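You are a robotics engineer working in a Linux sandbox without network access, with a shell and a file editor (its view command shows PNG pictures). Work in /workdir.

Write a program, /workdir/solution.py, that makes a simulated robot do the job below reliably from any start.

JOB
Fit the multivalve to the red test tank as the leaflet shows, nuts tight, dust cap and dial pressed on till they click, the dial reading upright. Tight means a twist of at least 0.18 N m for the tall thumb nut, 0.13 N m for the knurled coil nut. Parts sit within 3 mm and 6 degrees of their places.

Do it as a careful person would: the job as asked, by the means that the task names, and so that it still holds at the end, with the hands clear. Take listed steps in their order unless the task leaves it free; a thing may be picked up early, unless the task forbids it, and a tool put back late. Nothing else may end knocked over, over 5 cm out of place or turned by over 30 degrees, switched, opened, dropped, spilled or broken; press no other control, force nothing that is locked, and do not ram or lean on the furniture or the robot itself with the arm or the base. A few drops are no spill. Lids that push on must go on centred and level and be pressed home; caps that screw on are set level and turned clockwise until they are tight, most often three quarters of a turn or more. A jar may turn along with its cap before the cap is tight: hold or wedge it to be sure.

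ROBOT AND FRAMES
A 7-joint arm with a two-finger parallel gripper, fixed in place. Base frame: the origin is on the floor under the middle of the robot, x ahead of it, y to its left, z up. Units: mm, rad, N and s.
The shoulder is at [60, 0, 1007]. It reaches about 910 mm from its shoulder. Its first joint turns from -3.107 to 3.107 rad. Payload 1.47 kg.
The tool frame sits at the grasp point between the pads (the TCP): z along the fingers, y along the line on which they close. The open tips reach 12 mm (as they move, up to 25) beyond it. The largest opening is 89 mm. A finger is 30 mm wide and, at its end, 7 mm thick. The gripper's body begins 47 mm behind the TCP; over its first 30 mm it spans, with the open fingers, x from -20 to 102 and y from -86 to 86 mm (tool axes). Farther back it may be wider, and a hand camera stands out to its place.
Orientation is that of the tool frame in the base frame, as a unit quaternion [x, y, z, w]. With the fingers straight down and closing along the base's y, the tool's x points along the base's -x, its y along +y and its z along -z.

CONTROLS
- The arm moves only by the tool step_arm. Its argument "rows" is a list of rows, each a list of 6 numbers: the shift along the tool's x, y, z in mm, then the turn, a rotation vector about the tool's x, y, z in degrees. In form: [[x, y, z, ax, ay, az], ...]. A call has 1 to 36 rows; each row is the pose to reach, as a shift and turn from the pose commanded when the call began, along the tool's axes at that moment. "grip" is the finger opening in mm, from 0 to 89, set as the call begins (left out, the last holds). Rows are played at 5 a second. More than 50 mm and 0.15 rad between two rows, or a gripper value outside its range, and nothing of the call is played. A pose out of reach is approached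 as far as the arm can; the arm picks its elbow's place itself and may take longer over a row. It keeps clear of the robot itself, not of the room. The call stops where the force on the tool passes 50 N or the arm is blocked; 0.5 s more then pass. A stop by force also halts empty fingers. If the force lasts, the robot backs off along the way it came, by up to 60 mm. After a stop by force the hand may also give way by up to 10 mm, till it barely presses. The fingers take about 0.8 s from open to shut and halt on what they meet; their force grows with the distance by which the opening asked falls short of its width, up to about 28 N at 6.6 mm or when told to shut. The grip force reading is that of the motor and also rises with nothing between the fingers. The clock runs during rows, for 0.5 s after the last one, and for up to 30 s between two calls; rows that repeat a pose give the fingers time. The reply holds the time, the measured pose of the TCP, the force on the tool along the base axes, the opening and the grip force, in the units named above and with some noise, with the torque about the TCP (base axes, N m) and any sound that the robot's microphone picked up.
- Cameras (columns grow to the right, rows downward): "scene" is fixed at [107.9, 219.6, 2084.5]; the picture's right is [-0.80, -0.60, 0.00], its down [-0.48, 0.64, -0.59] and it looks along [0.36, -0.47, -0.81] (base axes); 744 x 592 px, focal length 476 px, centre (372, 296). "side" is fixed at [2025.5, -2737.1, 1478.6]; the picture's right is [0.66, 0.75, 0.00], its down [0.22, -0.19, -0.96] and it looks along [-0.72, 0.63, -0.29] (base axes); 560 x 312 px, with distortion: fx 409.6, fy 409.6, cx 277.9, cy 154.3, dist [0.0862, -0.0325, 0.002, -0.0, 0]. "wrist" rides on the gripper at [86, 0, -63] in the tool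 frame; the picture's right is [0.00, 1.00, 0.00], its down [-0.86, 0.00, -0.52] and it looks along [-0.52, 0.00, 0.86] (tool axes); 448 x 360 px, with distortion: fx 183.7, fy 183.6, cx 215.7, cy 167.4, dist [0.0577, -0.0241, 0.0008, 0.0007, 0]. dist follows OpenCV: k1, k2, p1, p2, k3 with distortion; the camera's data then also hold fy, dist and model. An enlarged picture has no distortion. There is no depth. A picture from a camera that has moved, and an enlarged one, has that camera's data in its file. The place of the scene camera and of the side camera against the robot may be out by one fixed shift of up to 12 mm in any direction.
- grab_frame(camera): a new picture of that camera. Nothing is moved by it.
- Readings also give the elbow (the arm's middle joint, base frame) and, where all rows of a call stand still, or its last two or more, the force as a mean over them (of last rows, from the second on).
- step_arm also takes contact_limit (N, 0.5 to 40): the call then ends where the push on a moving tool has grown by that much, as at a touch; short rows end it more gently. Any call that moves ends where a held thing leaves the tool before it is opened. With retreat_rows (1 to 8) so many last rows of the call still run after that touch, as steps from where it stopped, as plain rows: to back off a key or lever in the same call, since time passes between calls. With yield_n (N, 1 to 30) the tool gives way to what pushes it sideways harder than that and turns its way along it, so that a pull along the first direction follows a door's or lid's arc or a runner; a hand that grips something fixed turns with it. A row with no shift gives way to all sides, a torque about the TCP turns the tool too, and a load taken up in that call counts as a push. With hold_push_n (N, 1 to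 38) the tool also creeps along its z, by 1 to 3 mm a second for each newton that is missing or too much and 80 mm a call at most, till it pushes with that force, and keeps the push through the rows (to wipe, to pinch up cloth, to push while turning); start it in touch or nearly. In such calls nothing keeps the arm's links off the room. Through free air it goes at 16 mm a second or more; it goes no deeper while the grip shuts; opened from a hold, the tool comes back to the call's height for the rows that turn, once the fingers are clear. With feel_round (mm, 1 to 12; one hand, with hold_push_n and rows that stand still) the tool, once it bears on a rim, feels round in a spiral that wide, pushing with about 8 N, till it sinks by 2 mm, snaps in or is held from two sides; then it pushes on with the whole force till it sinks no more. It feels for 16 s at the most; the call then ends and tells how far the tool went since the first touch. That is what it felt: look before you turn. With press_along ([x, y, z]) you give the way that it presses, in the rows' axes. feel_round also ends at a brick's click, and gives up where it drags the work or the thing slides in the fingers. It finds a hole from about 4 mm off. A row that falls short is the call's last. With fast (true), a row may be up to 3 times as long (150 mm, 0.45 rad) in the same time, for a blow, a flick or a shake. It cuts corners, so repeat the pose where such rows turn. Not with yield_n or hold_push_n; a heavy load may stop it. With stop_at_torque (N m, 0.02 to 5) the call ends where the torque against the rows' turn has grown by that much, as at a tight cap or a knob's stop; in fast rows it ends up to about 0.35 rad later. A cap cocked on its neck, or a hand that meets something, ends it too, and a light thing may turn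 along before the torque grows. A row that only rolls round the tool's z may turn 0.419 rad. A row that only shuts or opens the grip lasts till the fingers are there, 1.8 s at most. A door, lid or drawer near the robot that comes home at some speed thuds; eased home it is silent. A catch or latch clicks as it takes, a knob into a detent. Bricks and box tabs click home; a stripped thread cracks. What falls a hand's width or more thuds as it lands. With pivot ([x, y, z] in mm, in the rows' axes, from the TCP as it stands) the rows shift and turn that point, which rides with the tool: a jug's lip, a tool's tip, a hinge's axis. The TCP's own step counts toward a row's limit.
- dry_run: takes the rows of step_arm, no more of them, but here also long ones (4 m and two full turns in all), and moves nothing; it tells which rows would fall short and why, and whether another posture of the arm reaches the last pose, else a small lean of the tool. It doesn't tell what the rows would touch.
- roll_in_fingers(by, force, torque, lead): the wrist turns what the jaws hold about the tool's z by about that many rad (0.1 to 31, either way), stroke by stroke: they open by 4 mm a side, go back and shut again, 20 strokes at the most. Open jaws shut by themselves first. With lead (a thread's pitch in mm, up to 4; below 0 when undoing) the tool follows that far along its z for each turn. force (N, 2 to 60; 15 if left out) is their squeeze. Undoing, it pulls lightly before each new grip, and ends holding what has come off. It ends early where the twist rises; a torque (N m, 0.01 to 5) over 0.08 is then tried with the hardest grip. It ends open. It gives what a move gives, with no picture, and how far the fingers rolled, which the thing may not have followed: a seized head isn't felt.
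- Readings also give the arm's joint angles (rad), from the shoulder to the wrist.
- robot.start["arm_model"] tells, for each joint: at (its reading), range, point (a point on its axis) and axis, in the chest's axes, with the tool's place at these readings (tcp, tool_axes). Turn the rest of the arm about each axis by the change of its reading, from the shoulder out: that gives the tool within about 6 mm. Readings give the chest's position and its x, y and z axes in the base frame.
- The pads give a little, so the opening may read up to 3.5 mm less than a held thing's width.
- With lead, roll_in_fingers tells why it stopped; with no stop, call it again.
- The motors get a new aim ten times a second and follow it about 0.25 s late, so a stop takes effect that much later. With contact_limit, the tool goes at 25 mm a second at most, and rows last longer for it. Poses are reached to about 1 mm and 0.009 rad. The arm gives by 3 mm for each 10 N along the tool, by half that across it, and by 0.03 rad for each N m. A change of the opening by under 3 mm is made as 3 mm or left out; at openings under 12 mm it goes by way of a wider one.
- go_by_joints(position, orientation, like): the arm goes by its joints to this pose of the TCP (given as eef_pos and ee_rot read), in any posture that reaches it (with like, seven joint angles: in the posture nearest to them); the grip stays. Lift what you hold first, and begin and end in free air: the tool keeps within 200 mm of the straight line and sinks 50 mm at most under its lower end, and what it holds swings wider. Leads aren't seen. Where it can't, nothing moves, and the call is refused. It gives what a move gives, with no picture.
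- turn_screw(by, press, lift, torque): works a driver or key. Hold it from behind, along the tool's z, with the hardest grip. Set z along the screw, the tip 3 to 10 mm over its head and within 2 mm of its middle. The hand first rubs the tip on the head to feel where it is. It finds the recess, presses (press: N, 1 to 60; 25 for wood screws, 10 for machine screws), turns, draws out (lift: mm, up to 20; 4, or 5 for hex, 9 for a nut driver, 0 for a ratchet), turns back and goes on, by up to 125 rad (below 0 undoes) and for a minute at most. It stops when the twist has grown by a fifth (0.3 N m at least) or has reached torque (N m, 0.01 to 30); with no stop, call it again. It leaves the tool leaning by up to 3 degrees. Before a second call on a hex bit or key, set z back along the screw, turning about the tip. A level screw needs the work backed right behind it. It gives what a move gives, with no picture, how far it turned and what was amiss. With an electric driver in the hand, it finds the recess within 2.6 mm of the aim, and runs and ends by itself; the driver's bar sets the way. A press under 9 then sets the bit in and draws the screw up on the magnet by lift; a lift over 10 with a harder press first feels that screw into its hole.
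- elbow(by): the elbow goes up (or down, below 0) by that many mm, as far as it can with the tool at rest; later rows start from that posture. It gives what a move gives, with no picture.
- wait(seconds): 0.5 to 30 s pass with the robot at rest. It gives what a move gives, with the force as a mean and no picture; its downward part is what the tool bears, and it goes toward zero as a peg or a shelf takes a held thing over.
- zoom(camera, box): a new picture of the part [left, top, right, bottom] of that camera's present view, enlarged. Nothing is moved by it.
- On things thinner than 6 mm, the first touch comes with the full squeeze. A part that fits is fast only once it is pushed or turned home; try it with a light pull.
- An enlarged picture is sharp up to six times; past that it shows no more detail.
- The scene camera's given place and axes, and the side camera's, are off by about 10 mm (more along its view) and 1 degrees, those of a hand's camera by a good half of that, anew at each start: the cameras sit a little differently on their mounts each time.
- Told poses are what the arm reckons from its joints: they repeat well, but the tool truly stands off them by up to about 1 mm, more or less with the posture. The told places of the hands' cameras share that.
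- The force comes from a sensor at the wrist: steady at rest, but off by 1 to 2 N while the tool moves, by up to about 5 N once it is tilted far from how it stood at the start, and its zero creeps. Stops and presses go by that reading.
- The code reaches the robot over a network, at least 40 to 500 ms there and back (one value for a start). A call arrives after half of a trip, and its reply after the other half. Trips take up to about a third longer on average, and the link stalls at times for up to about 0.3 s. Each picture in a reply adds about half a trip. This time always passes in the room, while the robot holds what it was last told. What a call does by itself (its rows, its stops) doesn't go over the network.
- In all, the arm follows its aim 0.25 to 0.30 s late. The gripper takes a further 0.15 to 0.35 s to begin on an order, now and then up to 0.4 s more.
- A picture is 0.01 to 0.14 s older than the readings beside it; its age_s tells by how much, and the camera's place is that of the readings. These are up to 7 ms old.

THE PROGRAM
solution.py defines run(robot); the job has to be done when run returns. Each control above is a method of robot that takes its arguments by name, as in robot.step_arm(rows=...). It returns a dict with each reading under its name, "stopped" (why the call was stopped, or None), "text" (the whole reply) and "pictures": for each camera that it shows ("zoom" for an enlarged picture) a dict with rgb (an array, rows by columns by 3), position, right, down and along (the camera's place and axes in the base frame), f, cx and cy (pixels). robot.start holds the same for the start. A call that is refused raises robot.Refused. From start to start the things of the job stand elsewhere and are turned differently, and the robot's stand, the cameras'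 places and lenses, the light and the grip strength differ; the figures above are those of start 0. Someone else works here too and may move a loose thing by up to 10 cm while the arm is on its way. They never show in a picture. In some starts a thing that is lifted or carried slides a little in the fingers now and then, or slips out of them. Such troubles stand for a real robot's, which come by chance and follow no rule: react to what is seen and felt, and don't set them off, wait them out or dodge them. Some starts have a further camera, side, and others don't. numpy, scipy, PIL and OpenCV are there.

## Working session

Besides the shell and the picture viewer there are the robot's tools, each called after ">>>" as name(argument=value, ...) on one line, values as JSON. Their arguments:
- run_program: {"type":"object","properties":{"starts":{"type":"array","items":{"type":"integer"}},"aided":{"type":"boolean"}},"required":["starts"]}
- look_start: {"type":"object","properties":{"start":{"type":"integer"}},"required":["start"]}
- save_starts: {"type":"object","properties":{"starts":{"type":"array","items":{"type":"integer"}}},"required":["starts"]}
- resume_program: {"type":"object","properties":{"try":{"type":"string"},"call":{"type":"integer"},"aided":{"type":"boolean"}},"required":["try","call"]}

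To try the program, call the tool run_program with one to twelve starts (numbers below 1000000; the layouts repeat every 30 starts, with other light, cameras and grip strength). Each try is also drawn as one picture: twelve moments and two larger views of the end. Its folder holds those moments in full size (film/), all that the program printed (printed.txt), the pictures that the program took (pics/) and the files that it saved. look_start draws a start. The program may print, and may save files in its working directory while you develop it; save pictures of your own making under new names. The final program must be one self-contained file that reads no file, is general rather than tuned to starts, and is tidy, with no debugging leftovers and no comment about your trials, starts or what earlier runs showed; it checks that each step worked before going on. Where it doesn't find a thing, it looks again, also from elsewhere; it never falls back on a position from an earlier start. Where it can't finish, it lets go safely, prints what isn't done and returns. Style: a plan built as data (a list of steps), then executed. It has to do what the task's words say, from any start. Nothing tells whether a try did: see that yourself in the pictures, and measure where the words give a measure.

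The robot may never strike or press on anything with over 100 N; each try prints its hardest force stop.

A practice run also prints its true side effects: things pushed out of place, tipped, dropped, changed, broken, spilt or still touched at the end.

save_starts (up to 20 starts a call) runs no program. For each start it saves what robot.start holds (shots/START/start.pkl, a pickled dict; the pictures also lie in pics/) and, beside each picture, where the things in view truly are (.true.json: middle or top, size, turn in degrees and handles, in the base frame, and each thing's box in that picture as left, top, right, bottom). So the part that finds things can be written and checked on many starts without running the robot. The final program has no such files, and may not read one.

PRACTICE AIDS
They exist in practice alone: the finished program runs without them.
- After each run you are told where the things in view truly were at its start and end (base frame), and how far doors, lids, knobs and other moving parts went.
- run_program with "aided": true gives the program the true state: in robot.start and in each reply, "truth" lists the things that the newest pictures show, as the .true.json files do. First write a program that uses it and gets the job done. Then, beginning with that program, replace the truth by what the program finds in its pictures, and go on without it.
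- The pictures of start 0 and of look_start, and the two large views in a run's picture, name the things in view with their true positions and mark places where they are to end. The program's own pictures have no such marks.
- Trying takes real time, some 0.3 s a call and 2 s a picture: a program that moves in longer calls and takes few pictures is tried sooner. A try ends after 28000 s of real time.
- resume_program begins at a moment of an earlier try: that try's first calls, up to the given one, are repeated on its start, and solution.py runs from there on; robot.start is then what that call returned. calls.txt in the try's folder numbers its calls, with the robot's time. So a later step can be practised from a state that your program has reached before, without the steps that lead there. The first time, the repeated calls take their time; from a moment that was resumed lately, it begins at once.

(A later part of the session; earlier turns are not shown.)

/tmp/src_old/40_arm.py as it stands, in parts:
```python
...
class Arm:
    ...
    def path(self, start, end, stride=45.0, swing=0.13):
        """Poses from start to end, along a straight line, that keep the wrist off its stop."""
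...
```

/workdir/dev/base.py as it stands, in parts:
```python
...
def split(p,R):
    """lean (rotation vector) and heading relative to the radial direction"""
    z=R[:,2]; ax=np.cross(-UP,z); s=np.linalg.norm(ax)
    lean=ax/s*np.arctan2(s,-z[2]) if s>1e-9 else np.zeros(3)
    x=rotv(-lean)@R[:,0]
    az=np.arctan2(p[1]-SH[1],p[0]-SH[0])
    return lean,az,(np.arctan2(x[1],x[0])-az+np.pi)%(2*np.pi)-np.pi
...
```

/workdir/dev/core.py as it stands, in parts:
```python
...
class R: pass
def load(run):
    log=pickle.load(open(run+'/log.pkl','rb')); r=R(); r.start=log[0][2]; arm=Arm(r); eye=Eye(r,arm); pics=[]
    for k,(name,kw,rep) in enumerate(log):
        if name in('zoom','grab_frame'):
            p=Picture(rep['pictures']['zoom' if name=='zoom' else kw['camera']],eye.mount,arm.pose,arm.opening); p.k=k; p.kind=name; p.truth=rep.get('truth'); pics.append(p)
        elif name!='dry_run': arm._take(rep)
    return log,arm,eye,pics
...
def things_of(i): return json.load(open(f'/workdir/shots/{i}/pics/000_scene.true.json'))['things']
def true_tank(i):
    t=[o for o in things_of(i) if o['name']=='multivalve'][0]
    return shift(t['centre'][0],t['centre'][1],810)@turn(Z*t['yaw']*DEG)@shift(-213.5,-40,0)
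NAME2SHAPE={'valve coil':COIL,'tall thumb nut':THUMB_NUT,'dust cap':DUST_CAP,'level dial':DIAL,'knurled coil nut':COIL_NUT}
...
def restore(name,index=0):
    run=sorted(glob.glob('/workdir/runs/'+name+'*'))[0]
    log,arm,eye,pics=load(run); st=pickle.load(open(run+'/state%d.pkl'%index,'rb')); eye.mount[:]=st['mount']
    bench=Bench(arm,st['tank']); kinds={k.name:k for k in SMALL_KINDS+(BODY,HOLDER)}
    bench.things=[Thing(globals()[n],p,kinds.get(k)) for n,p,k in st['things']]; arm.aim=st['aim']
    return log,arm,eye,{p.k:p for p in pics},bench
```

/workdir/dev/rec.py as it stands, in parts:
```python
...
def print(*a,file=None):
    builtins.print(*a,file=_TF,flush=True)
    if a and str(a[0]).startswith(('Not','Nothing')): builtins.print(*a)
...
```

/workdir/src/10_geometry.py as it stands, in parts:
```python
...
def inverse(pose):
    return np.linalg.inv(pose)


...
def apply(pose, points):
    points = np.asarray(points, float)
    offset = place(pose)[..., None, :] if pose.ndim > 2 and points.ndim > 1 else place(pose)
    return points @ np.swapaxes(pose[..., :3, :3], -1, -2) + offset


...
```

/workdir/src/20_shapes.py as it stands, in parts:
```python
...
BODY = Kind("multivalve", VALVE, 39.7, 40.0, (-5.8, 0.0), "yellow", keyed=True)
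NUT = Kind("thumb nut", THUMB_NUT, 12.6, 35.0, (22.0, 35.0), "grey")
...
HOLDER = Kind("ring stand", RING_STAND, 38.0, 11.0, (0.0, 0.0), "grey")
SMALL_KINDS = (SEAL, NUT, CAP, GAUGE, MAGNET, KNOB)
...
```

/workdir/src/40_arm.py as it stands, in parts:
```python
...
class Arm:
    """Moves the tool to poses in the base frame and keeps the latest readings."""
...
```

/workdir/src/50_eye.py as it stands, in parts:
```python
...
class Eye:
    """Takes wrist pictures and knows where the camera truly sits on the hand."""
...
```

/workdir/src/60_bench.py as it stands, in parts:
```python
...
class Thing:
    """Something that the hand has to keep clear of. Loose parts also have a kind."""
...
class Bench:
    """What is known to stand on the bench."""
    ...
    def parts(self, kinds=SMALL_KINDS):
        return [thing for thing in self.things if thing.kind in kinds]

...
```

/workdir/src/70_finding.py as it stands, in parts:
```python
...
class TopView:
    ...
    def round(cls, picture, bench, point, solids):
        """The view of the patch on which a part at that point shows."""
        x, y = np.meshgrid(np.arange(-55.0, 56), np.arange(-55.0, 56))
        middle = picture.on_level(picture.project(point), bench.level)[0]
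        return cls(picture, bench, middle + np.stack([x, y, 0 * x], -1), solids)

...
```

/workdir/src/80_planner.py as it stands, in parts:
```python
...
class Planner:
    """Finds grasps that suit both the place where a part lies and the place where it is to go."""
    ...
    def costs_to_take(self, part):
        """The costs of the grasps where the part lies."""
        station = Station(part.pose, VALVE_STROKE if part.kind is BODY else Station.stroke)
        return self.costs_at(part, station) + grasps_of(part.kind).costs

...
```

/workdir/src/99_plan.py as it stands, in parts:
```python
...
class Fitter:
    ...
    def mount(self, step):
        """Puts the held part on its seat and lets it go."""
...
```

```bash
cd /workdir && cat dev/pr.sh dev/drop.py dev/flip.py dev/trace.py; ls runs/041_start90; grep -n "Setback\|Not done\|Done" runs/041_start90/printed.txt | cut -c1-160 | head -60
```

```text
R=$(ls -d /workdir/runs/$1* | tail -1); F=$R/trace.txt; [ -f $F ] || F=$R/printed.txt
grep -av '!!.*stopped in row\|stops so far\|!!.*dry_run' $F | sed 's/"stopped in row.*"//; s/  */ /g; s/\[ /[/g' | cut -c1-${4:-200} | sed -n "${2:-1},${3:-60}p"
# dev only: lets parts fall part of the way through their first carry to the seat
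_travel2=Bench.travel
_D={'done':set()}
DROPS=('thumb nut','dust cap','dial','coil','coil nut'); END=8
def travel(self,end,load=None):
    f=_T['fitter']; kind=f.hand.part.kind if load is not None else None
    if kind and kind.name in DROPS and kind not in _D['done'] and f.hand.move.station.final:
        arm=self.arm; way=self.route(arm.aim,end,arm.opening,self.solids(),load)
        if way:
            _D['done'].add(kind)
            pts=np.array([place(p@f.hand.held) for p in way]); s=np.r_[0,np.cumsum(length(np.diff(pts,axis=0)))]
            rng=np.random.default_rng(int(abs(_T['start0']['eef_pos'][0]*10+_T['start0']['eef_pos'][1]*1000))+SALT*(kind is not BODY)*len(_D['done']))
            over=np.flatnonzero((length((pts-place(self.tank))[:,:2])<75)&(length((pts-pts[-1])[:,:2])>8))
            k=int(np.searchsorted(s,rng.uniform(0.05,0.95)*s[-1])) if kind is BODY else int(rng.choice(over)) if len(over) else len(way)-1
            arm.follow(way[:k+1])
            with suppress(Dropped): arm.grip(89 if kind is BODY else arm.opening+10)
            arm.call('wait',seconds=2.0)
            _T['robot'].grab_frame(camera='wrist'); tr=_T['robot'].log[-1][2].get('truth') or []
            t=[(apply(inverse(self.tank),np.array(o['centre'])).round().tolist(),o['tilt']) for o in tr if o['name'].endswith(kind.name)]
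            note('DROP',kind.name,apply(inverse(self.tank),pts[k]).round(),'->',t)
            arm.go([raised(arm.aim,30)])
            raise Dropped('induced')
    return _travel2(self,end,load)
Bench.travel=travel
SALT=1
_attempt2=Fitter.attempt
def attempt(self,step):
    if PLAN.index(step)>=END: raise SystemError('end')
    return _attempt2(self,step)
Fitter.attempt=attempt
# dev only: puts small parts into odd attitudes before they are fetched
LIMITS[:]=[2500,9000]
_F={'done':set()}
MODE='drop'
def _forced(f,part,poses):
    g=grasps_of(part.kind); here=f.planner.costs_to_take(part)
    for pose in poses:
        st=Station(pose,slack=16.0)
        c=here+f.planner.costs_at(part,st,np.isfinite(here).any(1,keepdims=True)).min(1,keepdims=True)
        i=np.unravel_index(c.argmin(),c.shape)
        if np.isfinite(c[i]) and f.hand.take(part,Move(g.tools[i],g.pivots[i],g.widths[i],st)):
            return f.hand.set_down(st)
_fetch=Fitter.fetch
def fetch(self,step):
    kind=step.kind
    if MODE=='flip' and step not in _F['done'] and PLAN.index(step)>=3:
        _F['done'].add(step)
        rng=np.random.default_rng(int(abs(_T['start0']['eef_pos'][0]*10+_T['start0']['eef_pos'][1]*1000))+PLAN.index(step))
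        part=self.scout.find(kind); spot=shift(self.planner.free_spots(part.middle,part)[0])
        lying=lambda: spot@resting_poses(kind)[-1][rng.permutation(24)]
        up=rng.random()<(0.5 if kind is not KNOB else 0) or kind is NUT
        if axis(part.pose)[2]>0.7:
            _forced(self,part,lying()); part=self.scout.find(kind)
        if up:
            if not _forced(self,part,[spot@upended(kind,np.eye(4))]):
                g=grasps_of(kind); st=Station(spot@upended(kind,np.eye(4)),slack=16.0)
                dest=self.planner.costs_at(part,st).min(1,keepdims=True)
                L=lying()[:12]; L=L[np.argsort([(self.planner.costs_at(part,Station(p),np.isfinite(dest))+dest).min() for p in L])]
                _forced(self,part,L); part=self.scout.find(kind); _forced(self,part,[spot@upended(kind,np.eye(4))])
        else: _forced(self,part,lying())
        self.arm.call('wait',seconds=2.0)
        _T['robot'].grab_frame(camera='wrist'); tr=_T['robot'].log[-1][2].get('truth') or []
        note('FLIPPED',kind.name,'up' if up else 'side',[(apply(inverse(self.bench.tank),np.array(o['centre'])).round().tolist(),o['tilt']) for o in tr if o['name'].endswith(kind.name)])
        if part in self.bench.things: self.bench.things.remove(part)
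        self.scout.forget(place(spot))
    return _fetch(self,step)
Fitter.fetch=fetch
_attempt3=Fitter.attempt
def attempt(self,step):
    if not _attempt3(self,step):
        print('Not done:',step.name)
        with suppress(Setback): self.recover()
        if step.kind in self.scout.wanted: self.scout.wanted.remove(step.kind)
        self.stray=None
        return PLAN.index(step)>1 and step.kind is not MAGNET
    return True
Fitter.attempt=attempt
# dev instrumentation
import sys as _sys
_T={'robot':None,'fitter':None,'t0':time.time(),'looks':[]}
def note(*a):
    r=_T['robot']; last=next((x[2] for x in r.log[::-1] if 'time' in x[2]),{})
    print('[%d t%.0f]'%(len(r.log)-1,last.get('time',0)),*a)
def _wrap(cls,name,after):
    f=getattr(cls,name)
    def g(self,*a,**k):
        out=f(self,*a,**k); after(self,out,*a,**k); return out
    setattr(cls,name,g)
def _tk(p): return apply(inverse(_T['fitter'].bench.tank),p).round().astype(int)[:2].tolist()
_refine,_locate,_identify=refine,locate,identify
def terr(shape,pose,tool=None):
    if shape in(VALVE,TANK): return ''
    tr=next((x[2].get('truth') for x in _T['robot'].log[::-1] if x[0]=='zoom'),None)
    if not tr: return ''
    m=middle_of(shape,pose); o=min(tr,key=lambda o:length(np.array(o['centre'])-m)); d=np.array(o['centre'])-m
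    if tool is not None: d=d@tool[:3,:3]
    return 'TRUE-EST %s tilt %d/%.0f'%(d.round(1),o['tilt'],between(axis(pose),Z)/DEG)+(' yaw %.0f'%(wrap(o['yaw']*DEG-yaw_of(pose))/DEG) if shape in(DIAL,COIL) else '')
def refine(pictures,shape,prior,*a,**k):
    f=_refine(pictures,shape,prior,*a,**k); who=_sys._getframe(1).f_code.co_name
    if who=='sight_seat': note('  base q%.2f n%d'%(f.quality,f.count),rel(prior,f.pose))
    return f
def locate(picture,shape,pose,*a,**k):
    f=_locate(picture,shape,pose,*a,**k); who=_sys._getframe(1).f_code.co_name
    if who in('reach_round','fault'): note('  %s q%.2f n%d'%(who,f.quality,f.count),rel(pose,f.pose).round(1),terr(shape,f.pose))
    return f
def identify(picture,bench,point,solids,kinds):
    S=_identify(picture,bench,point,solids,kinds)
    if S and S[0].score>1.0: note('  see',apply(inverse(bench.tank),point).round().astype(int)[:2].tolist(),[(x.kind.name,round(float(axis(x.pose)[2])),round(float(x.score),2)) for x in S[:2]]); return S
_look=Hand.look
def look(self,picture):
    h=self.held; ok=_look(self,picture); tool=picture.tool; c=self.move.pivot
    note('  in hand',apply(self.held,c)-apply(h,c),turn_of(self.held@inverse(h))/DEG,'q%.2f'%_refine([picture],self.part.shape,tool@self.held,(.01,)*6,self.bench.solids(),(0.6,)).quality,terr(self.part.shape,tool@self.held,tool))
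    _T['looks'].append(dict(k=len(_T['robot'].log)-1,kind=self.part.kind.name,before=h,after=self.held,solids=[(next(k for k,v in globals().items() if v is a),b) for a,b in self.bench.solids()]))
    return ok
Hand.look=look
_take=Hand.take
def take(self,part,move):
    tool=part.pose@move.grasp; st=move.station
    note('take',part.kind.name,_tk(part.middle),'lean %.0f'%(between(axis(tool),-Z)/DEG),'w%.0f'%move.width,'->','goal' if st.final else (_tk(place(st.pose)),round(float(axis(st.pose)[2]))))
    ok=_take(self,part,move); note('  took' if ok else '  no way',self.arm.opening); return ok
Hand.take=take
_wrap(Hand,'let_go',lambda s,o,*a: note('  let go',_tk(o.middle)))
_lower=Arm.lower
def lower(self,end,*a):
    z=self.force; t=_lower(self,end,*a); note('  lower',t,'left',place(self.pose)-place(end),'dF',self.force-z); return t
Arm.lower=lower
_wrap(Arm,'trim',lambda s,o,pose: note('  trim',rel(pose,s.pose)))
_wrap(Arm,'push',lambda s,o,f,zero: note('  push',f,s.force-zero,'z %.1f'%place(s.pose)[2]))
_wrap(Arm,'call',lambda s,o,c,**k: note('  call',c,{a:b for a,b in k.items() if a in('hold_push_n','feel_round','by')},o[:60],place(s.pose),s.force))
_wrap(Fitter,'thread_holds',lambda s,o,zero: note('  holds',o,np.array(_T['robot'].log[-2][2].get('mean force'))-zero))
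_wrap(Hand,'put_aside',lambda s,o: note('  put aside',_tk(place(s.arm.pose))))
_plug=plug_fit
def plug_fit(*a):
    f=_plug(*a)
    if _sys._getframe(1).f_code.co_name=='fault': note('  plug q%.2f n%d'%(f.quality,f.count),rel(a[1][0],f.pose)[5])
    return f
_wrap(Fitter,'twist_home',lambda s,o,w: note('  twist',o))
_wrap(Scout,'visit',lambda s,o,p,r,d,*a,**k: note('visit',_tk(p),d,o))
_follow=Arm.follow
def follow(self,poses,*a,**k):
    o=_follow(self,poses,*a,**k)
    if o=='it fell short': note('  SHORT',rel(poses[-1],self.pose),'at',place(self.pose),self.reply['joint angles'],self.force)
    return o
Arm.follow=follow
_travel=Bench.travel
def travel(self,end,load=None):
    o=_travel(self,end,load)
    if not o: note('  no travel',_T['robot'].log[-1][0],_T['robot'].log[-1][2]['text'][:150] if _T['robot'].log[-1][0]=='dry_run' else '')
    return o
Bench.travel=travel
_attempt=Fitter.attempt
def attempt(self,step):
    note('=====',step.name,'real %.0f'%(time.time()-_T['t0']))
    _T['fitter']=self; self.mishaps=(Setback,self.arm.robot.Refused)
    st=dict(call=len(_T['robot'].log)-1,mount=self.eye.mount.copy(),tank=self.bench.tank,aim=self.arm.aim,first=_T['start0'],
        things=[(next(k for k,v in globals().items() if v is t.shape),t.pose,t.kind and t.kind.name) for t in self.bench.things],
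        mounted={PLAN.index(k):self.bench.things.index(v) for k,v in self.mounted.items()},seen=self.scout.seen.copy())
    pickle.dump(st,open('state%d.pkl'%PLAN.index(step),'wb'))
    return _attempt(self,step)
Fitter.attempt=attempt
_ff=Scout.find_fallen
def find_fallen(self,kind,centre):
    t=time.time(); k0=len(_T['robot'].log); solids=[(next(k for k,v in globals().items() if v is a),b) for a,b in self.bench.solids()]
    _T['fits']=[]; o=_ff(self,kind,centre)
    _T.setdefault('fallen',[]).append(dict(kind=kind.name,centre=centre,calls=[k for k in range(k0,len(_T['robot'].log)) if _T['robot'].log[k][0]=='zoom'],solids=solids))
    note('  fallen',kind.name,['%.2f/%d'%(f.quality,f.count) for f in _T['fits']],o and (apply(inverse(self.bench.tank),o.middle).round(),round(between(axis(o.pose),Z)/DEG),terr(o.shape,o.pose)),'%.0f s'%(time.time()-t)); return o
Scout.find_fallen=find_fallen
_fitf=fit_fallen
def fit_fallen(*a):
    f=_fitf(*a); _T['fits'].append(f); return f
_over=Scout.overview
def overview(self):
    _T['fitter']=type('F',(),{'bench':self.bench})(); _over(self)
Scout.overview=overview
_run=run
def resume(robot,folder,index):
    st=pickle.load(open('/workdir/runs/%s/state%d.pkl'%(folder,index),'rb')); now=robot.start; robot.start=_T['start0']=st['first']
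    f=Fitter.__new__(Fitter); f.arm=arm=Arm(robot); f.eye=eye=Eye(robot,arm); eye.mount[:]=st['mount']
    if 'eef_pos' in now: arm._take(now)
    else: arm._take(robot.wait(seconds=0.5))
    arm.aim=st['aim']; f.bench=bench=Bench(arm,st['tank']); kinds={k.name:k for k in SMALL_KINDS+(BODY,HOLDER)}
    bench.things=[Thing(globals()[n],p,kinds.get(k)) for n,p,k in st['things']]
    f.mounted={PLAN[k]:bench.things[v] for k,v in st['mounted'].items()}; f.base=f.mounted.get(PLAN[1],bench.things[0]); f.stray=None; f.clearings=iter(range(7)); f.mishaps=(Setback,robot.Refused); f.run_down=set()
    f.scout=Scout(arm,eye,bench,[s.kind for s in PLAN[index:]]); f.scout.seen=st['seen']; f.planner=Planner(arm,bench); f.hand=Hand(arm,eye,bench,f.planner); _T['fitter']=f
    for step in PLAN[index:RESUME[2] if len(RESUME)>2 else None]:
        if not f.attempt(step): break
RESUME=None
def run(robot):
    robot=_T['robot']=Rec(robot); _T['start0']=robot.start
    try: _run(robot) if RESUME is None else resume(robot,*RESUME[:2])
    except SystemError as e: print("Not ok",e)
    except Exception: print("Not ok:",traceback.format_exc()[-600:])
    finally: note('end real %.0f'%(time.time()-_T['t0'])); robot.dump(); pickle.dump(dict(looks=_T['looks'],fallen=_T.get('fallen',[]),mount=_T['fitter'].eye.mount if hasattr(_T['fitter'],'eye') else None),open('meta.pkl','wb'))
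calls.txt
film
film.png
log.pkl
meta.pkl
pics
printed.txt
solution.py
state0.pkl
state1.pkl
state2.pkl
state3.pkl
state4.pkl
state5.pkl
state6.pkl
trace.txt
1:Not done: first thumb nut tight
2:Not done: second thumb nut tight
3:Not done: dust cap clicked on
4:Not done: coil on its post
5:Not done: coil on its post, coil nut tight
```

```bash
cd /workdir && sh dev/pr.sh 041_start90 1 400 170 | grep -n "=====\|Setback\|DROP\|take\|no way\|no travel" | head -70
```

```text
8:[24 t35] ===== seal ring round the collar real 99
14:[35 t84] take seal ring [145, -119] lean 0 w12 -> goal
26:[56 t119] ===== multivalve on the studs real 212
28:[61 t126] take multivalve [214, 41] lean 37 w79 -> goal
40:[81 t174] ===== first thumb nut tight real 298
44:Setback: there is no way to take the thumb nut.
47:Setback: there is no way to take the thumb nut.
50:Setback: there is no way to take the thumb nut.
53:Setback: there is no way to take the thumb nut.
56:Setback: there is no way to take the thumb nut.
59:Setback: there is no way to take the thumb nut.
62:Setback: there is no way to take the thumb nut.
65:Setback: there is no way to take the thumb nut.
68:Setback: there is no way to take the thumb nut.
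71:Setback: there is no way to take the thumb nut.
74:Setback: there is no way to take the thumb nut.
77:Setback: there is no way to take the thumb nut.
79:[158 t340] ===== second thumb nut tight real 550
82:Setback: there is no way to take the thumb nut.
85:Setback: there is no way to take the thumb nut.
88:Setback: there is no way to take the thumb nut.
91:Setback: there is no way to take the thumb nut.
94:Setback: there is no way to take the thumb nut.
97:Setback: there is no way to take the thumb nut.
100:Setback: there is no way to take the thumb nut.
103:Setback: there is no way to take the thumb nut.
106:Setback: there is no way to take the thumb nut.
109:Setback: there is no way to take the thumb nut.
112:Setback: there is no way to take the thumb nut.
115:Setback: there is no way to take the thumb nut.
117:[230 t486] ===== dust cap clicked on real 732
120:[235 t493] take dust cap [-214, -179] lean 0 w22 -> goal
125:[248 t522] DROP dust cap [-19. -25. 60.] -> [([824.0, 132.0, -59.0], 89)]
126:Setback: induced.
150:Setback: there is no way to take the dust cap.
172:Setback: there is no way to take the dust cap.
202:[549 t1030] take dust cap [49, 0] lean 16 w16 -> ([39, -151], 0)
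204:Setback: the dust cap is no longer where it was seen.
226:[628 t1186] take dust cap [48, 0] lean 16 w16 -> ([39, -127], 0)
229:Setback: the dust cap did not come between the fingers.
259:[754 t1422] take dust cap [48, 0] lean 16 w16 -> ([39, -127], 0)
260:[754 t1422] no way 0.0
261:[754 t1422] take dust cap [48, 0] lean 16 w16 -> ([-215, -155], 0)
262:[754 t1422] no way 0.0
263:[754 t1422] take dust cap [48, 0] lean 16 w16 -> ([-213, -151], 0)
264:[754 t1422] no way 0.0
265:[754 t1422] take dust cap [48, 0] lean 16 w16 -> ([43, -125], 0)
266:[754 t1422] no way 0.0
267:[754 t1422] take dust cap [48, 0] lean 16 w22 -> ([39, -127], 0)
269:Setback: the dust cap is no longer where it was seen.
287:[815 t1560] take dust cap [-18, 1] lean 50 w22 -> ([-139, 105], 0)
290:Setback: the dust cap did not come between the fingers.
301:[856 t1654] take dust cap [48, 0] lean 16 w16 -> ([-203, -143], 0)
302:[856 t1654] no way 0.0
303:[856 t1654] take dust cap [48, 0] lean 16 w16 -> ([67, -113], 0)
304:[856 t1654] no way 0.0
305:[856 t1654] take dust cap [48, 0] lean 16 w16 -> ([63, -115], 0)
306:[856 t1654] no way 0.0
307:[856 t1654] take dust cap [48, 0] lean 16 w16 -> ([-193, -153], 0)
308:[856 t1654] no way 0.0
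309:[856 t1654] take dust cap [48, 0] lean 16 w16 -> ([-189, 125], 0)
310:[856 t1654] no way 0.0
311:[856 t1654] take dust cap [48, 0] lean 3 w22 -> ([-175, 117], 0)
313:Setback: the dust cap is no longer where it was seen.
324:[895 t1742] take dust cap [48, 0] lean 16 w16 -> ([39, -139], 0)
325:[895 t1742] no way 0.0
326:[895 t1742] take dust cap [48, 0] lean 16 w16 -> ([-215, -167], 0)
327:[895 t1742] no way 0.0
328:[895 t1742] take dust cap [48, 0] lean 16 w16 -> ([-213, -163], 0)
329:[895 t1742] no way 0.0
```

```bash
cd /workdir && sh dev/pr.sh 041_start90 1 48 200; cat dev/core.py; cat dev/t23.py | head -40
```

```text
[1 t4] call go_by_joints {} [528. 107.9 1107. ] [-0.3 -0.3 -0.2]
[19 t35] see [-138, 22] [('dial', 1, 2.07), ('thumb nut', 0, 0.84)]
[20 t35] see [-238, 21] [('coil', -1, 2.07), ('coil', 0, 1.69)]
[21 t35] see [101, -30] [('thumb nut', 0, 1.67), ('thumb nut', -1, 0.9)]
[22 t35] see [-153, -35] [('thumb nut', 0, 1.79), ('thumb nut', -1, 0.77)]
[23 t35] see [130, -114] [('seal ring', 1, 1.74), ('seal ring', 1, 1.21)]
[23 t35] see [146, -120] [('ring stand', 1, 1.58)]
[24 t35] ===== seal ring round the collar real 99
[27 t63] visit [-62, -94] 250 True
[29 t63] see [-215, -179] [('dust cap', 1, 2.17), ('dust cap', -1, 1.95)]
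[30 t63] see [-85, -127] [('coil nut', 1, 1.86), ('thumb nut', 1, 1.62)]
[33 t84] visit [146, -120] 170 True
[35 t84] see [146, -120] [('seal ring', 1, 1.84), ('seal ring', 1, 1.25)]
[35 t84] take seal ring [145, -119] lean 0 w12 -> goal
[40 t93] reach_round q0.69 n274 [-0.3 0.1 0.3 0.2 0.2 -0. ] TRUE-EST [0.5 -0.6 -1. ] tilt 0/0
[42 t98] lower True left [-0.13 -0.41 0.82] dF [0.2 -0.1 0.1]
[44 t101] took 11.5
[47 t106] in hand [-0.02 -0.47 -0.02] [0.15 0.15 0.01] q0.68 TRUE-EST [0.5 -0.2 0.3] tilt 0/0
[47 t106] base q0.89 n92 [-0.01 -0.07 0.26 0.02 0.02 -0. ]
[52 t113] trim [-0.18 -0.51 0.2 0.13 0.18 -0.24]
[53 t115] lower True left [-0.01 0.31 8.28] dF [-0.4 -0.2 0.4]
[55 t119] let go [0, 0]
[56 t119] base q0.89 n141 [0.19 -0.2 0.3 0.04 0.06 0.03]
[56 t119] fault q0.79 n270 [0.2 -0.3 0.7 -0.2 -0.3 0. ] TRUE-EST [0.5 0.2 -1.6] tilt 0/0
Done: seal ring round the collar.
[56 t119] ===== multivalve on the studs real 212
[59 t126] visit [216, 40] 230 True
[61 t126] take multivalve [214, 41] lean 37 w79 -> goal
[66 t143] reach_round q0.74 n431 [-0.3 -0.4 -0.3 0.1 -0.2 0. ] 
[68 t149] lower False left [-0.17 -0.71 -0.26] dF [0.1 -0.5 0. ]
[70 t154] took 80.0
[73 t159] in hand [0.05 0.33 0.48] [-0.04 1.63 -0.32] q0.77 
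[73 t159] base q0.78 n12 [-0.14 0.08 -0.01 -0. 0. 0.01]
[77 t165] trim [-0.3 -0.1 0.04 0.13 0.24 0.06]
[78 t170] lower True left [0.29 0.13 5.92] dF [0.1 -0.4 2.2]
[80 t174] let go [4, 0]
[81 t174] base q0.00 n0 [0. 0. 0. 0. 0. -0.]
[81 t174] fault q0.73 n424 [-0.6 0.3 -0.5 -0.9 -0.7 0.2] 
Done: multivalve on the studs.
[81 t174] ===== first thumb nut tight real 298
[84 t181] visit [100, -35] 170 True
[86 t181] see [95, -5] [('dial', 0, 1.0), ('coil nut', 0, 0.34)]
[90 t181] see [100, -35] [('thumb nut', 0, 1.64), ('coil nut', 0, 1.03)]
Setback: there is no way to take the thumb nut.
[94 t202] visit [99, -35] 170 True
[97 t202] see [99, -35] [('thumb nut', 0, 1.64), ('thumb nut', 1, 0.81)]
Setback: there is no way to take the thumb nut.
[101 t216] visit [99, -35] 170 True
import glob,os
_src=''.join(open(f).read() for f in sorted(glob.glob('/workdir/src/*.py')))
exec(compile(_src,'core_src','exec'))
import pickle
from PIL import Image, ImageDraw
def tool_of(d):
    T=np.eye(4); T[:3,3]=d['tool'][0]; T[:3,:3]=d['tool'][1]; return T
def overlay(pic,items,others=(),zoom=1,spacing=1.5):
    im=cv2.resize(pic.rgb,None,fx=zoom,fy=zoom,interpolation=cv2.INTER_CUBIC).copy()
    for shape,pose in items:
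        _,px,_=visible_edges(pic,shape,pose,others,spacing)
        for u,v in px: cv2.circle(im,(int(round((u+.5)*zoom-.5)),int(round((v+.5)*zoom-.5))),0 if zoom<2 else 1,(255,0,255),-1)
    return im
def sheet(ims,out,cols=4):
    h=max(i.shape[0] for i in ims); w=max(i.shape[1] for i in ims)
    W=np.zeros((h*((len(ims)+cols-1)//cols),w*cols,3),np.uint8)
    for k,i in enumerate(ims): W[(k//cols)*h:(k//cols)*h+i.shape[0],(k%cols)*w:(k%cols)*w+i.shape[1]]=i
    Image.fromarray(W).save(out)
np.set_printoptions(precision=2,suppress=True,linewidth=160)
class R: pass
def load(run):
    log=pickle.load(open(run+'/log.pkl','rb')); r=R(); r.start=log[0][2]; arm=Arm(r); eye=Eye(r,arm); pics=[]
    for k,(name,kw,rep) in enumerate(log):
        if name in('zoom','grab_frame'):
            p=Picture(rep['pictures']['zoom' if name=='zoom' else kw['camera']],eye.mount,arm.pose,arm.opening); p.k=k; p.kind=name; p.truth=rep.get('truth'); pics.append(p)
        elif name!='dry_run': arm._take(rep)
    return log,arm,eye,pics
import json
def things_of(i): return json.load(open(f'/workdir/shots/{i}/pics/000_scene.true.json'))['things']
def true_tank(i):
    t=[o for o in things_of(i) if o['name']=='multivalve'][0]
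    return shift(t['centre'][0],t['centre'][1],810)@turn(Z*t['yaw']*DEG)@shift(-213.5,-40,0)
NAME2SHAPE={'valve coil':COIL,'tall thumb nut':THUMB_NUT,'dust cap':DUST_CAP,'level dial':DIAL,'knurled coil nut':COIL_NUT}
def datasets():
    for run in sorted(glob.glob('/workdir/runs/02[67]_*')):
        m=pickle.load(open(run+'/meta.pkl','rb'))
        if len(m['looks'])<10: continue
        log,arm,eye,pics=load(run); eye.mount[:]=m['mount']
        yield run.split('start')[1],m,arm,eye,{p.k:p for p in pics}
def true_pose(o,level):
    if o['tilt']>45: return shift(*o['centre'][:2],level+12.6)@turn(Z,o['yaw']*DEG+np.pi)@turn(Y,np.pi/2)@shift(0,0,-17.5)
    return shift(*o['centre'][:2],level)@turn(Z,o['yaw']*DEG)@shift(0,-2*(o['name']=='valve coil'),0)
NAME2KIND={'valve coil':MAGNET,'tall thumb nut':NUT,'dust cap':CAP,'level dial':GAUGE,'knurled coil nut':KNOB,'seal ring':SEAL,'multivalve':BODY}
def bench_of(m,arm):
    tank=m['tank']; bench=Bench(arm,tank)
    bench.add(VALVE, tank @ shift(210, 40, 0)); bench.add(VALVE_STAND, tank @ shift(210, 40, -70)); bench.add(RING_STAND, tank @ shift(145, -120, -70)); bench.add(LEAFLET,m['leaflet'])
    return bench
def restore(name,index=0):
    run=sorted(glob.glob('/workdir/runs/'+name+'*'))[0]
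    log,arm,eye,pics=load(run); st=pickle.load(open(run+'/state%d.pkl'%index,'rb')); eye.mount[:]=st['mount']
    bench=Bench(arm,st['tank']); kinds={k.name:k for k in SMALL_KINDS+(BODY,HOLDER)}
    bench.things=[Thing(globals()[n],p,kinds.get(k)) for n,p,k in st['things']]; arm.aim=st['aim']
    return log,arm,eye,{p.k:p for p in pics},bench
import sys,time; sys.path.insert(0,'/workdir/dev')
from core import *
for name in sys.argv[1:]:
  log,arm,eye,pics,bench=restore(name,3)
  pl=Planner(arm,bench)
  old=[p for p in bench.parts([NUT])][0]; spot=np.r_[old.middle[:2],bench.level]; bench.things.remove(old)
  for step in PLAN[3:]:
    kind=step.kind
    goal=station_of(step,raised(bench.tank,VALVE_SEAT)@shift(step.seat))
    atts=[p[0] for p in resting_poses(kind)]+[resting_poses(kind)[-1][k] for k in (6,12,18)]
    if kind is MAGNET: atts+= [upended(kind,np.eye(4))]+[atts[1]@turn(Z,a) for a in (np.pi/2,-np.pi/2)]
    for pose in atts:
        part=bench.add(kind.shape,shift(spot)@pose,kind); seq=[]; t=time.time()
        for _ in range(6):
            here=pl.costs_to_take(part); there=pl.costs_at(part,goal)
            mv=next(pl.moves(part,goal),None)
            if mv is None: seq.append('NONE'); break
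            tool=part.pose@mv.grasp
            if mv.station is goal: seq.append('goal l%.0f'%(between(axis(tool),-Z)/DEG)); break
            c=pl.rate(mv.station.pose@SPINS[None]@mv.grasp,mv.width,mv.station,bench.solids(part))[0]
            seq.append('%d l%.0f w%.0f c%.0f'%(round(axis(mv.station.pose)[2]),between(axis(tool),-Z)/DEG,mv.width,c.min()))
            part.pose=mv.station.pose@SPINS[c.argmin()]
        bench.things.remove(part)
        print(kind.name,axis(pose).round(),pose[:3,1].round(),seq,'%.0fs'%(time.time()-t))
```

```bash
cd /workdir && cat dev/pics.py; python3 dev/pics.py 041_start90 17 21 85 90; cat > /tmp/t.py <<'E'
import sys; sys.path.insert(0,'/workdir/dev')
from core import *
for idx in (0,2):
    log,arm,eye,pics,bench=restore('041_start90',idx)
    pl=Planner(arm,bench)
    for p in bench.things: print(p.kind and p.kind.name, apply(inverse(bench.tank),p.middle).round(), (inverse(bench.tank)@p.pose)[:3,2].round(2))
    for p in bench.parts([NUT]):
        c=pl.costs_to_take(p); print(c.min(), np.isfinite(c).sum())
print(apply(inverse(bench.tank),arm.shoulder))
E
python3 /tmp/t.py
```

```text
import sys,glob; sys.path.insert(0,'/workdir/dev')
from core import *
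run=glob.glob('/workdir/runs/'+sys.argv[1]+'*')[0]
log,arm,eye,pics=load(run); pics={p.k:p for p in pics}
sheet([cv2.resize((255*(pics[int(k)].rgb/255.)**0.75).astype(np.uint8),(448,360)) for k in sys.argv[2:]],'/tmp/a.png',min(3,len(sys.argv)-2))bash: 11825 Killed                     python3 /tmp/t.py
```

View /tmp/a.png

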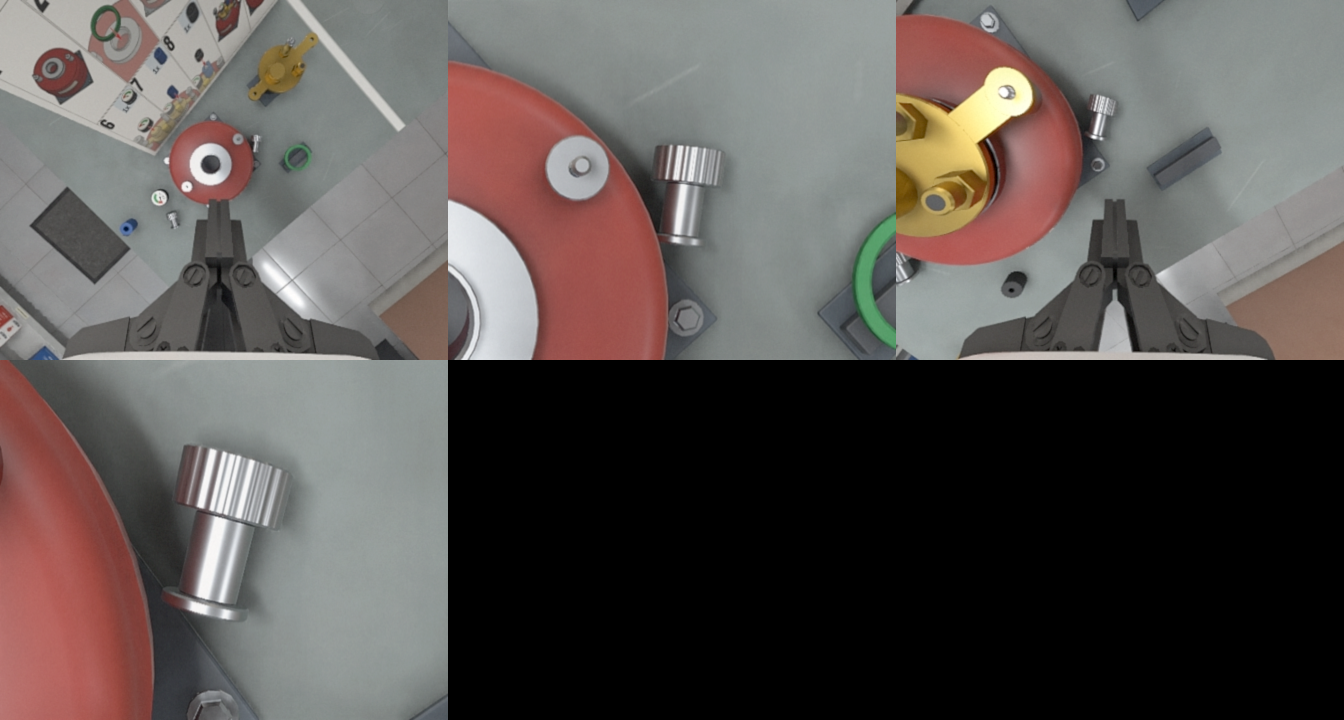

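```bash
cd /workdir && cat >> dev/core.py <<'E'
def light(name,index=0):
    run=sorted(glob.glob('/workdir/runs/'+name+'*'))[0]
    st=pickle.load(open(run+'/state%d.pkl'%index,'rb')); r=R(); r.start=st['first']; arm=Arm(r); eye=Eye(r,arm); eye.mount[:]=st['mount']
    bench=Bench(arm,st['tank']); kinds={k.name:k for k in SMALL_KINDS+(BODY,HOLDER)}
    bench.things=[Thing(globals()[n],p,kinds.get(k)) for n,p,k in st['things']]; arm.aim=st['aim']
    return arm,eye,bench,st
E
cat > /tmp/t.py <<'E'
import sys; sys.path.insert(0,'/workdir/dev')
from core import *
for idx in (0,2):
    arm,eye,bench,st=light('041_start90',idx)
    pl=Planner(arm,bench)
    for p in bench.things: print(p.kind and p.kind.name, apply(inverse(bench.tank),p.middle).round(), (inverse(bench.tank)@p.pose)[:3,2].round(2))
    for p in bench.parts([NUT]):
        c=pl.costs_to_take(p); print(c.min(), np.isfinite(c).sum())
print(apply(inverse(bench.tank),arm.shoulder))
for o in st['first']['truth']: print(o['name'],apply(inverse(bench.tank),np.array(o['centre'])).round(),o['tilt'])
E
python3 /tmp/t.py; ls shots | tr '\n' ' '; du -sh runs; df -h . | tail -1; free -g
```

```text
None [  0.   0. -26.] [0. 0. 1.]
None [625. 135.  80.] [0. 0. 1.]
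None [107. 254.  32.] [-0.07  0.54  0.84]
multivalve [216.  40. -11.] [ 0. -0.  1.]
None [212.  40. -38.] [ 0. -0.  1.]
dial [-140.   22.  -62.] [0.01 0.   1.  ]
coil [-237.   23.  -57.] [-0.01 -0.   -1.  ]
thumb nut [100. -35. -57.] [0.77 0.64 0.01]
thumb nut [-152.  -35.  -57.] [0.46 0.89 0.01]
seal ring [ 146. -120.  -56.] [-0.  0.  1.]
ring stand [ 147. -120.  -64.] [0. 0. 1.]
inf 0
0.023464416618253874 202
None [  0.   0. -26.] [0. 0. 1.]
None [625. 135.  80.] [0. 0. 1.]
None [107. 254.  32.] [-0.07  0.54  0.84]
None [212.  40. -38.] [ 0. -0.  1.]
dial [-140.   22.  -62.] [0.01 0.   1.  ]
coil [-237.   23.  -57.] [-0.01 -0.   -1.  ]
thumb nut [100. -35. -57.] [0.77 0.64 0.01]
thumb nut [-152.  -35.  -57.] [0.46 0.89 0.01]
ring stand [ 147. -120.  -64.] [0. 0. 1.]
dust cap [-214. -178.  -62.] [-0.01 -0.01  1.  ]
coil nut [ -86. -128.  -63.] [-0. -0.  1.]
None [-0. -0.  3.] [-0.  0.  1.]
None [ 3.  0. -0.] [-0.01  0.01  1.  ]
inf 0
0.023464416618253874 202
[-445.41 -498.44  196.98]
seal ring [ 146. -119.  -57.] 0
multivalve [215.  41. -11.] 0
valve coil [-236.   20.  -56.] 0
tall thumb nut [100. -35. -57.] 90
tall thumb nut [-152.  -36.  -57.] 90
dust cap [-214. -179.  -62.] 0
level dial [-140.   21.  -62.] 0
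knurled coil nut [ -86. -128.  -63.] 0
0 1 10 11 12 13 14 15 16 17 18 19 2 3 4 5 6 7 8 9 12G	runs
/dev/vda        252G   13G   69G  16% /
               total        used        free      shared  buff/cache   available
Mem:               3           0           3           0           0           3
Swap:              0           0           0
```

```bash
cd /workdir && cat > /tmp/t.py <<'E'
import sys; sys.path.insert(0,'/workdir/dev')
from core import *
for i in range(20):
    T=inverse(true_tank(i))
    print(i,[ (o['name'].split()[-1][:4],*apply(T,np.array(o['centre'])).round().astype(int)[:2].tolist()) for o in things_of(i) if o['name'] in NAME2SHAPE])
E
python3 /tmp/t.py; ls -d runs/*start60 runs/*start0 runs/*start30 2>/dev/null| tail; for r in $(ls -d runs/*start60 runs/*_start0| tail -4); do echo $r; grep -a "take thumb\|Setback" $r/trace.txt | head -8; done
```

```text
0 [('coil', -238, 20), ('nut', 98, -36), ('nut', -153, -36), ('cap', -216, -178), ('dial', -141, 22), ('nut', -88, -128)]
1 [('coil', -130, 6), ('nut', -151, 73), ('nut', 60, -183), ('cap', 216, -36), ('dial', -62, -143), ('nut', 269, -125)]
2 [('coil', -132, -52), ('nut', -60, 108), ('nut', 2, -151), ('cap', -208, -142), ('dial', 62, -102), ('nut', 100, -26)]
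3 [('coil', -143, 160), ('nut', -228, -76), ('nut', -158, -133), ('cap', -121, 46), ('dial', 233, -61), ('nut', -139, -62)]
4 [('coil', -129, -104), ('nut', -163, 28), ('nut', -143, 140), ('cap', -144, 92), ('dial', -4, 123), ('nut', -151, -31)]
5 [('coil', 34, 147), ('nut', -152, 103), ('nut', 60, -167), ('cap', 224, -143), ('dial', -78, -131), ('nut', -130, -64)]
6 [('coil', -202, -154), ('nut', -151, 45), ('nut', -206, -27), ('cap', -147, -52), ('dial', -48, -182)]
7 [('coil', 100, 48), ('nut', 6, 101), ('nut', -136, -71), ('cap', -198, -134), ('dial', -140, -2), ('nut', -188, -32)]
8 [('coil', -204, 10), ('nut', -138, -41), ('nut', 112, -182), ('cap', -38, -164), ('dial', -191, 89), ('nut', 170, -53)]
9 [('coil', -110, -124), ('nut', -218, -121), ('nut', 6, -159), ('cap', 110, -195), ('dial', 54, 91), ('nut', 52, -131)]
10 [('coil', -135, -123), ('nut', -171, -56), ('nut', 58, 138), ('cap', 70, -129), ('dial', -216, -122), ('nut', -134, 46)]
11 [('coil', -178, 135), ('nut', -124, 26), ('nut', -184, 48), ('cap', -154, -87), ('dial', 148, -53), ('nut', -164, -157)]
12 [('coil', -127, -154), ('nut', -61, -158), ('nut', -255, -55), ('cap', -122, 15), ('dial', -190, -89), ('nut', -7, -147)]
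13 [('coil', -104, 5), ('nut', -184, -106), ('nut', -84, 110), ('cap', -207, 70), ('dial', -111, -96), ('nut', 19, -156)]
14 [('coil', -136, -46), ('nut', -140, 48), ('nut', 5, -129), ('cap', 112, 51), ('dial', 50, 142), ('nut', -234, -88)]
15 [('coil', -168, 51), ('nut', -151, -168), ('nut', -75, -140), ('cap', -238, -8), ('dial', -166, -67), ('nut', -211, -156)]
16 [('coil', 26, -132), ('nut', -151, 75), ('nut', -70, -129), ('cap', -40, -182), ('dial', -175, -97), ('nut', -151, -173)]
17 [('coil', -184, -69), ('nut', -138, 11), ('nut', -199, -165), ('cap', 40, -137), ('dial', -19, -164), ('nut', -95, 121)]
18 [('coil', -147, -104), ('nut', -105, 140), ('nut', 75, -176), ('cap', -223, -84), ('dial', -197, 32), ('nut', 3, 143)]
19 [('coil', -100, -147), ('nut', -96, 155), ('nut', -167, -56), ('cap', -243, -87), ('dial', -219, -176), ('nut', -28, -139)]
runs/022_start0
runs/023_start0
runs/024_start0
runs/025_start0
runs/032_start0
runs/033_start0
runs/036_start0
runs/037_start0
runs/038_start0
runs/039_start60
runs/036_start0
[38 t62] take thumb nut [99, -36] lean 17 w25 -> ([21, -133], 0)
runs/037_start0
[38 t61] take thumb nut [100, -35] lean 17 w25 -> ([21, -133], 0)
Setback: induced.
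Setback: the multivalve was not found.
runs/038_start0
[38 t61] take thumb nut [99, -35] lean 17 w25 -> ([21, -133], 0)
Setback: induced.
Setback: there is no way to take the multivalve.
Setback: there is no way to take the multivalve.
Setback: there is no way to take the multivalve.
Setback: there is no way to take the multivalve.
Setback: there is no way to take the multivalve.
Setback: there is no way to take the multivalve.
runs/039_start60
[74 t136] take thumb nut [98, -36] lean 17 w25 -> ([21, -133], 0)
[142 t284] take thumb nut [30, -145] lean 52 w25 -> ([33, -145], 1)
[159 t321] take thumb nut [33, -145] lean 0 w25 -> goal
[204 t522] take thumb nut [-152, -35] lean 0 w25 -> ([-155, -90], 0)
[220 t556] take thumb nut [-159, -73] lean 53 w25 -> ([-159, -73], 1)
[237 t591] take thumb nut [-159, -73] lean 0 w25 -> goal
```

```bash
cd /workdir && grep -n -A22 "^def hand_points" runs/039_start60/solution.py; grep -n -A8 "for width in np.unique(widths)" runs/039_start60/solution.py; sh dev/pr.sh 039_start60 1 60 200 | grep -A8 "take thumb nut \[98"
```

```text
365:def hand_points(opening, width):
366-    """The hand with its camera in the tool's frame, as points with the room that they need.
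367-
368-    The fingers are taken both at the opening and shut to the width.
369-    """
370-    tip, half = tip_reach(opening), opening / 2
371-    finger = np.vstack([skin((-15, half, tip - 16), (15, half + 7, tip), 4.3),
372-                        skin((-15, width / 2, tip_reach(width)), (15, width / 2 + 7, tip_reach(width)), 4.3),
373-                        skin((-15, half + 7, tip - 42), (15, half + 7, tip - 22), 7.5),
374-                        skin((-8, half + 14, tip - 36), (8, half + 14, tip - 8), 8),
375-                        *(skin((-15, half + out, tip - back), (15, half + out, tip - back), 10, 1)
376-                          for out, back in ((0, 42), (10, 42), (20, 40), (31, 49), (42, 58), (42, 72), (42, 85)))])
377-    return np.vstack([finger, finger * (1, -1, 1, 1),
378-                      skin((-20, -50, -75), (20, 50, -49), 13, 3),
379-                      skin((-33, -48, -145), (33, 48, -80), 22, 7),
380-                      skin((-53, -28, -113), (-53, 28, -77), 12, 3),
381-                      skin((34, -22, -83), (100, 22, -49), 12, 3),
382-                      [(0, 0, z, 48) for z in (-160, -200, -240)]])
383-
384-
385-# ---------------------------------------------------------------- pictures and edge fitting
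386-
387-class Picture:
1757:        for width in np.unique(widths):
1758-            chosen = np.flatnonzero(np.isfinite(strain) & (widths == width))
1759-            opening = min(width + (12 if station.threaded else 6), 89)
1760-            room, height = self.bench.clearance(tools[chosen], opening, solids, width=width)
1761-            crowding[chosen] = np.where((room > -0.5) & (height > 1.4), 14 * np.exp(-np.maximum(room, -1) / 1.8)
1762-                                        + 3 * np.exp(-np.abs(height) / 1.2), np.inf)
1763-        costs = np.stack([np.full(usable.shape, np.inf), np.zeros(usable.shape)])
1764-        costs[:, usable] = strain, crowding
1765-        return costs[0] + (costs[1].max(-1, keepdims=True) if station.threaded else costs[1])
[74 t136] take thumb nut [98, -36] lean 17 w25 -> ([21, -133], 0)
[79 t150] reach_round q0.71 n295 [0.1 -0.1 -0.2 0.5 -0.4 0. ] TRUE-EST [0.8 -0.6 0.6] tilt 90/89
[81 t156] lower False left [0.47 0.39 -0.14] dF [0.1 0.2 0.1]
[83 t159] took 24.7
[86 t166] in hand [-0.4 0.71 -0.45] [0.05 0.23 -0.4 ] q0.74 TRUE-EST [1.1 -0.2 0.3] tilt 90/90
[88 t171] lower True left [0.18 -0.03 9.7 ] dF [-0.2 -0.3 0.8]
[90 t175] let go [33, -145]
[94 t190] visit [146, -121] 170 True
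[96 t190] see [146, -121] [('seal ring', 1, 1.82), ('seal ring', 1, 1.26)]
```

```bash
cd /workdir && for s in 91 79; do echo == $s; n=$(sh dev/pr.sh 041_start$s 1 2000 200 | grep -n "passed its limit" | cut -d: -f1); for k in $n; do sh dev/pr.sh 041_start$s $((k-7)) $k 230; echo ..; done; grep -a "passed its limit" runs/041_start$s/trace.txt | cut -c1-200; done
```

```text
== 91
[659 t1392] visit [0, 0] 220 True
[662 t1396] visit [0, 0] 220 True
[663 t1396] fallen dust cap ['0.32/391', '0.36/395', '0.43/545', '0.53/150', '0.37/396', '0.38/369', '0.53/313', '0.64/281', '0.47/148', '0.33/549'] (array([71., -0., 4.]), 4, 'TRUE-EST [-47.5 48. -3.2] tilt 0/4') 115 s
[663 t1396] take dust cap [71, 0] lean 4 w22 -> ([141, -49], 1)
[668 t1433] reach_round q0.60 n120 [-0.3 -1.1 -0. 0. -0.1 -0. ] TRUE-EST [-46.7 47.1 -3.2] tilt 0/4
[670 t1438] lower False left [-0.33 -0.1 -0.33] dF [-0.1 0.1 0.2]
[672 t1441] took 23.0
Setback: the arm did not get through: stopped in row 8: the force on the tool passed its limit at 81 N (the readings are from after the stop); the commanded pose is now the measured one.
..
[833 t1790] visit [0, 0] 220 True
[836 t1794] visit [0, 0] 220 True
[837 t1794] fallen dust cap ['0.34/549', '0.35/548', '0.36/395', '0.46/414', '0.43/548', '0.45/194', '0.62/298', '0.37/289', '0.40/229', '0.41/312'] (array([71., -0., 4.]), 2, 'TRUE-EST [-47.7 48.1 -3.3] tilt 0/2') 160 s
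[837 t1794] take dust cap [71, 0] lean 2 w22 -> ([141, -37], 1)
[842 t1832] reach_round q0.76 n96 [0.6 -0.1 -0. 0.2 0. 0. ] TRUE-EST [-47.1 47.9 -3.2] tilt 0/2
[844 t1837] lower False left [-0.71 -0.12 -0.15] dF [0.5 0.2 0.1]
[846 t1839] took 22.7
Setback: the arm did not get through: stopped in row 6: the force on the tool passed its limit at 144 N (the readings are from after the stop); the commanded pose is now the measured one.
..
   !! 674 step_arm ['stopped in row 8: the force on the tool passed its limit at 81 N (the readings are from after the stop); the commanded pose is now the measured one']
Setback: the arm did not get through: stopped in row 8: the force on the tool passed its limit at 81 N (the readings are from after the stop); the commanded pose is now the measured one.
   !! 848 step_arm ['stopped in row 6: the force on the tool passed its limit at 144 N (the readings are from after the stop); the commanded pose is now the measured one']
Setback: the arm did not get through: stopped in row 6: the force on the tool passed its limit at 144 N (the readings are from after the stop); the commanded pose is now the measured one.
== 79
[1185 t2595] no way 0.0
[1185 t2595] take coil nut [71, 0] lean 10 w23 -> ([141, -49], 1)
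[1185 t2595] no way 0.0
[1185 t2595] take coil nut [71, 0] lean 2 w23 -> ([-195, 47], 1)
[1190 t2633] reach_round q0.46 n136 [-2.7 0.8 -0.4 -0. -0. -0. ] TRUE-EST [-2.8 3.7 -12.9] tilt 0/10
[1192 t2639] lower False left [-0.17 0.08 -0.07] dF [0. -0.1 0.1]
[1194 t2642] took 25.1
Setback: the arm did not get through: stopped in row 8: the force on the tool passed its limit at 78 N (the readings are from after the stop); the commanded pose is now the measured one.
..
   !! 1196 step_arm ['stopped in row 8: the force on the tool passed its limit at 78 N (the readings are from after the stop); the commanded pose is now the measured one']
Setback: the arm did not get through: stopped in row 8: the force on the tool passed its limit at 78 N (the readings are from after the stop); the commanded pose is now the measured one.
```

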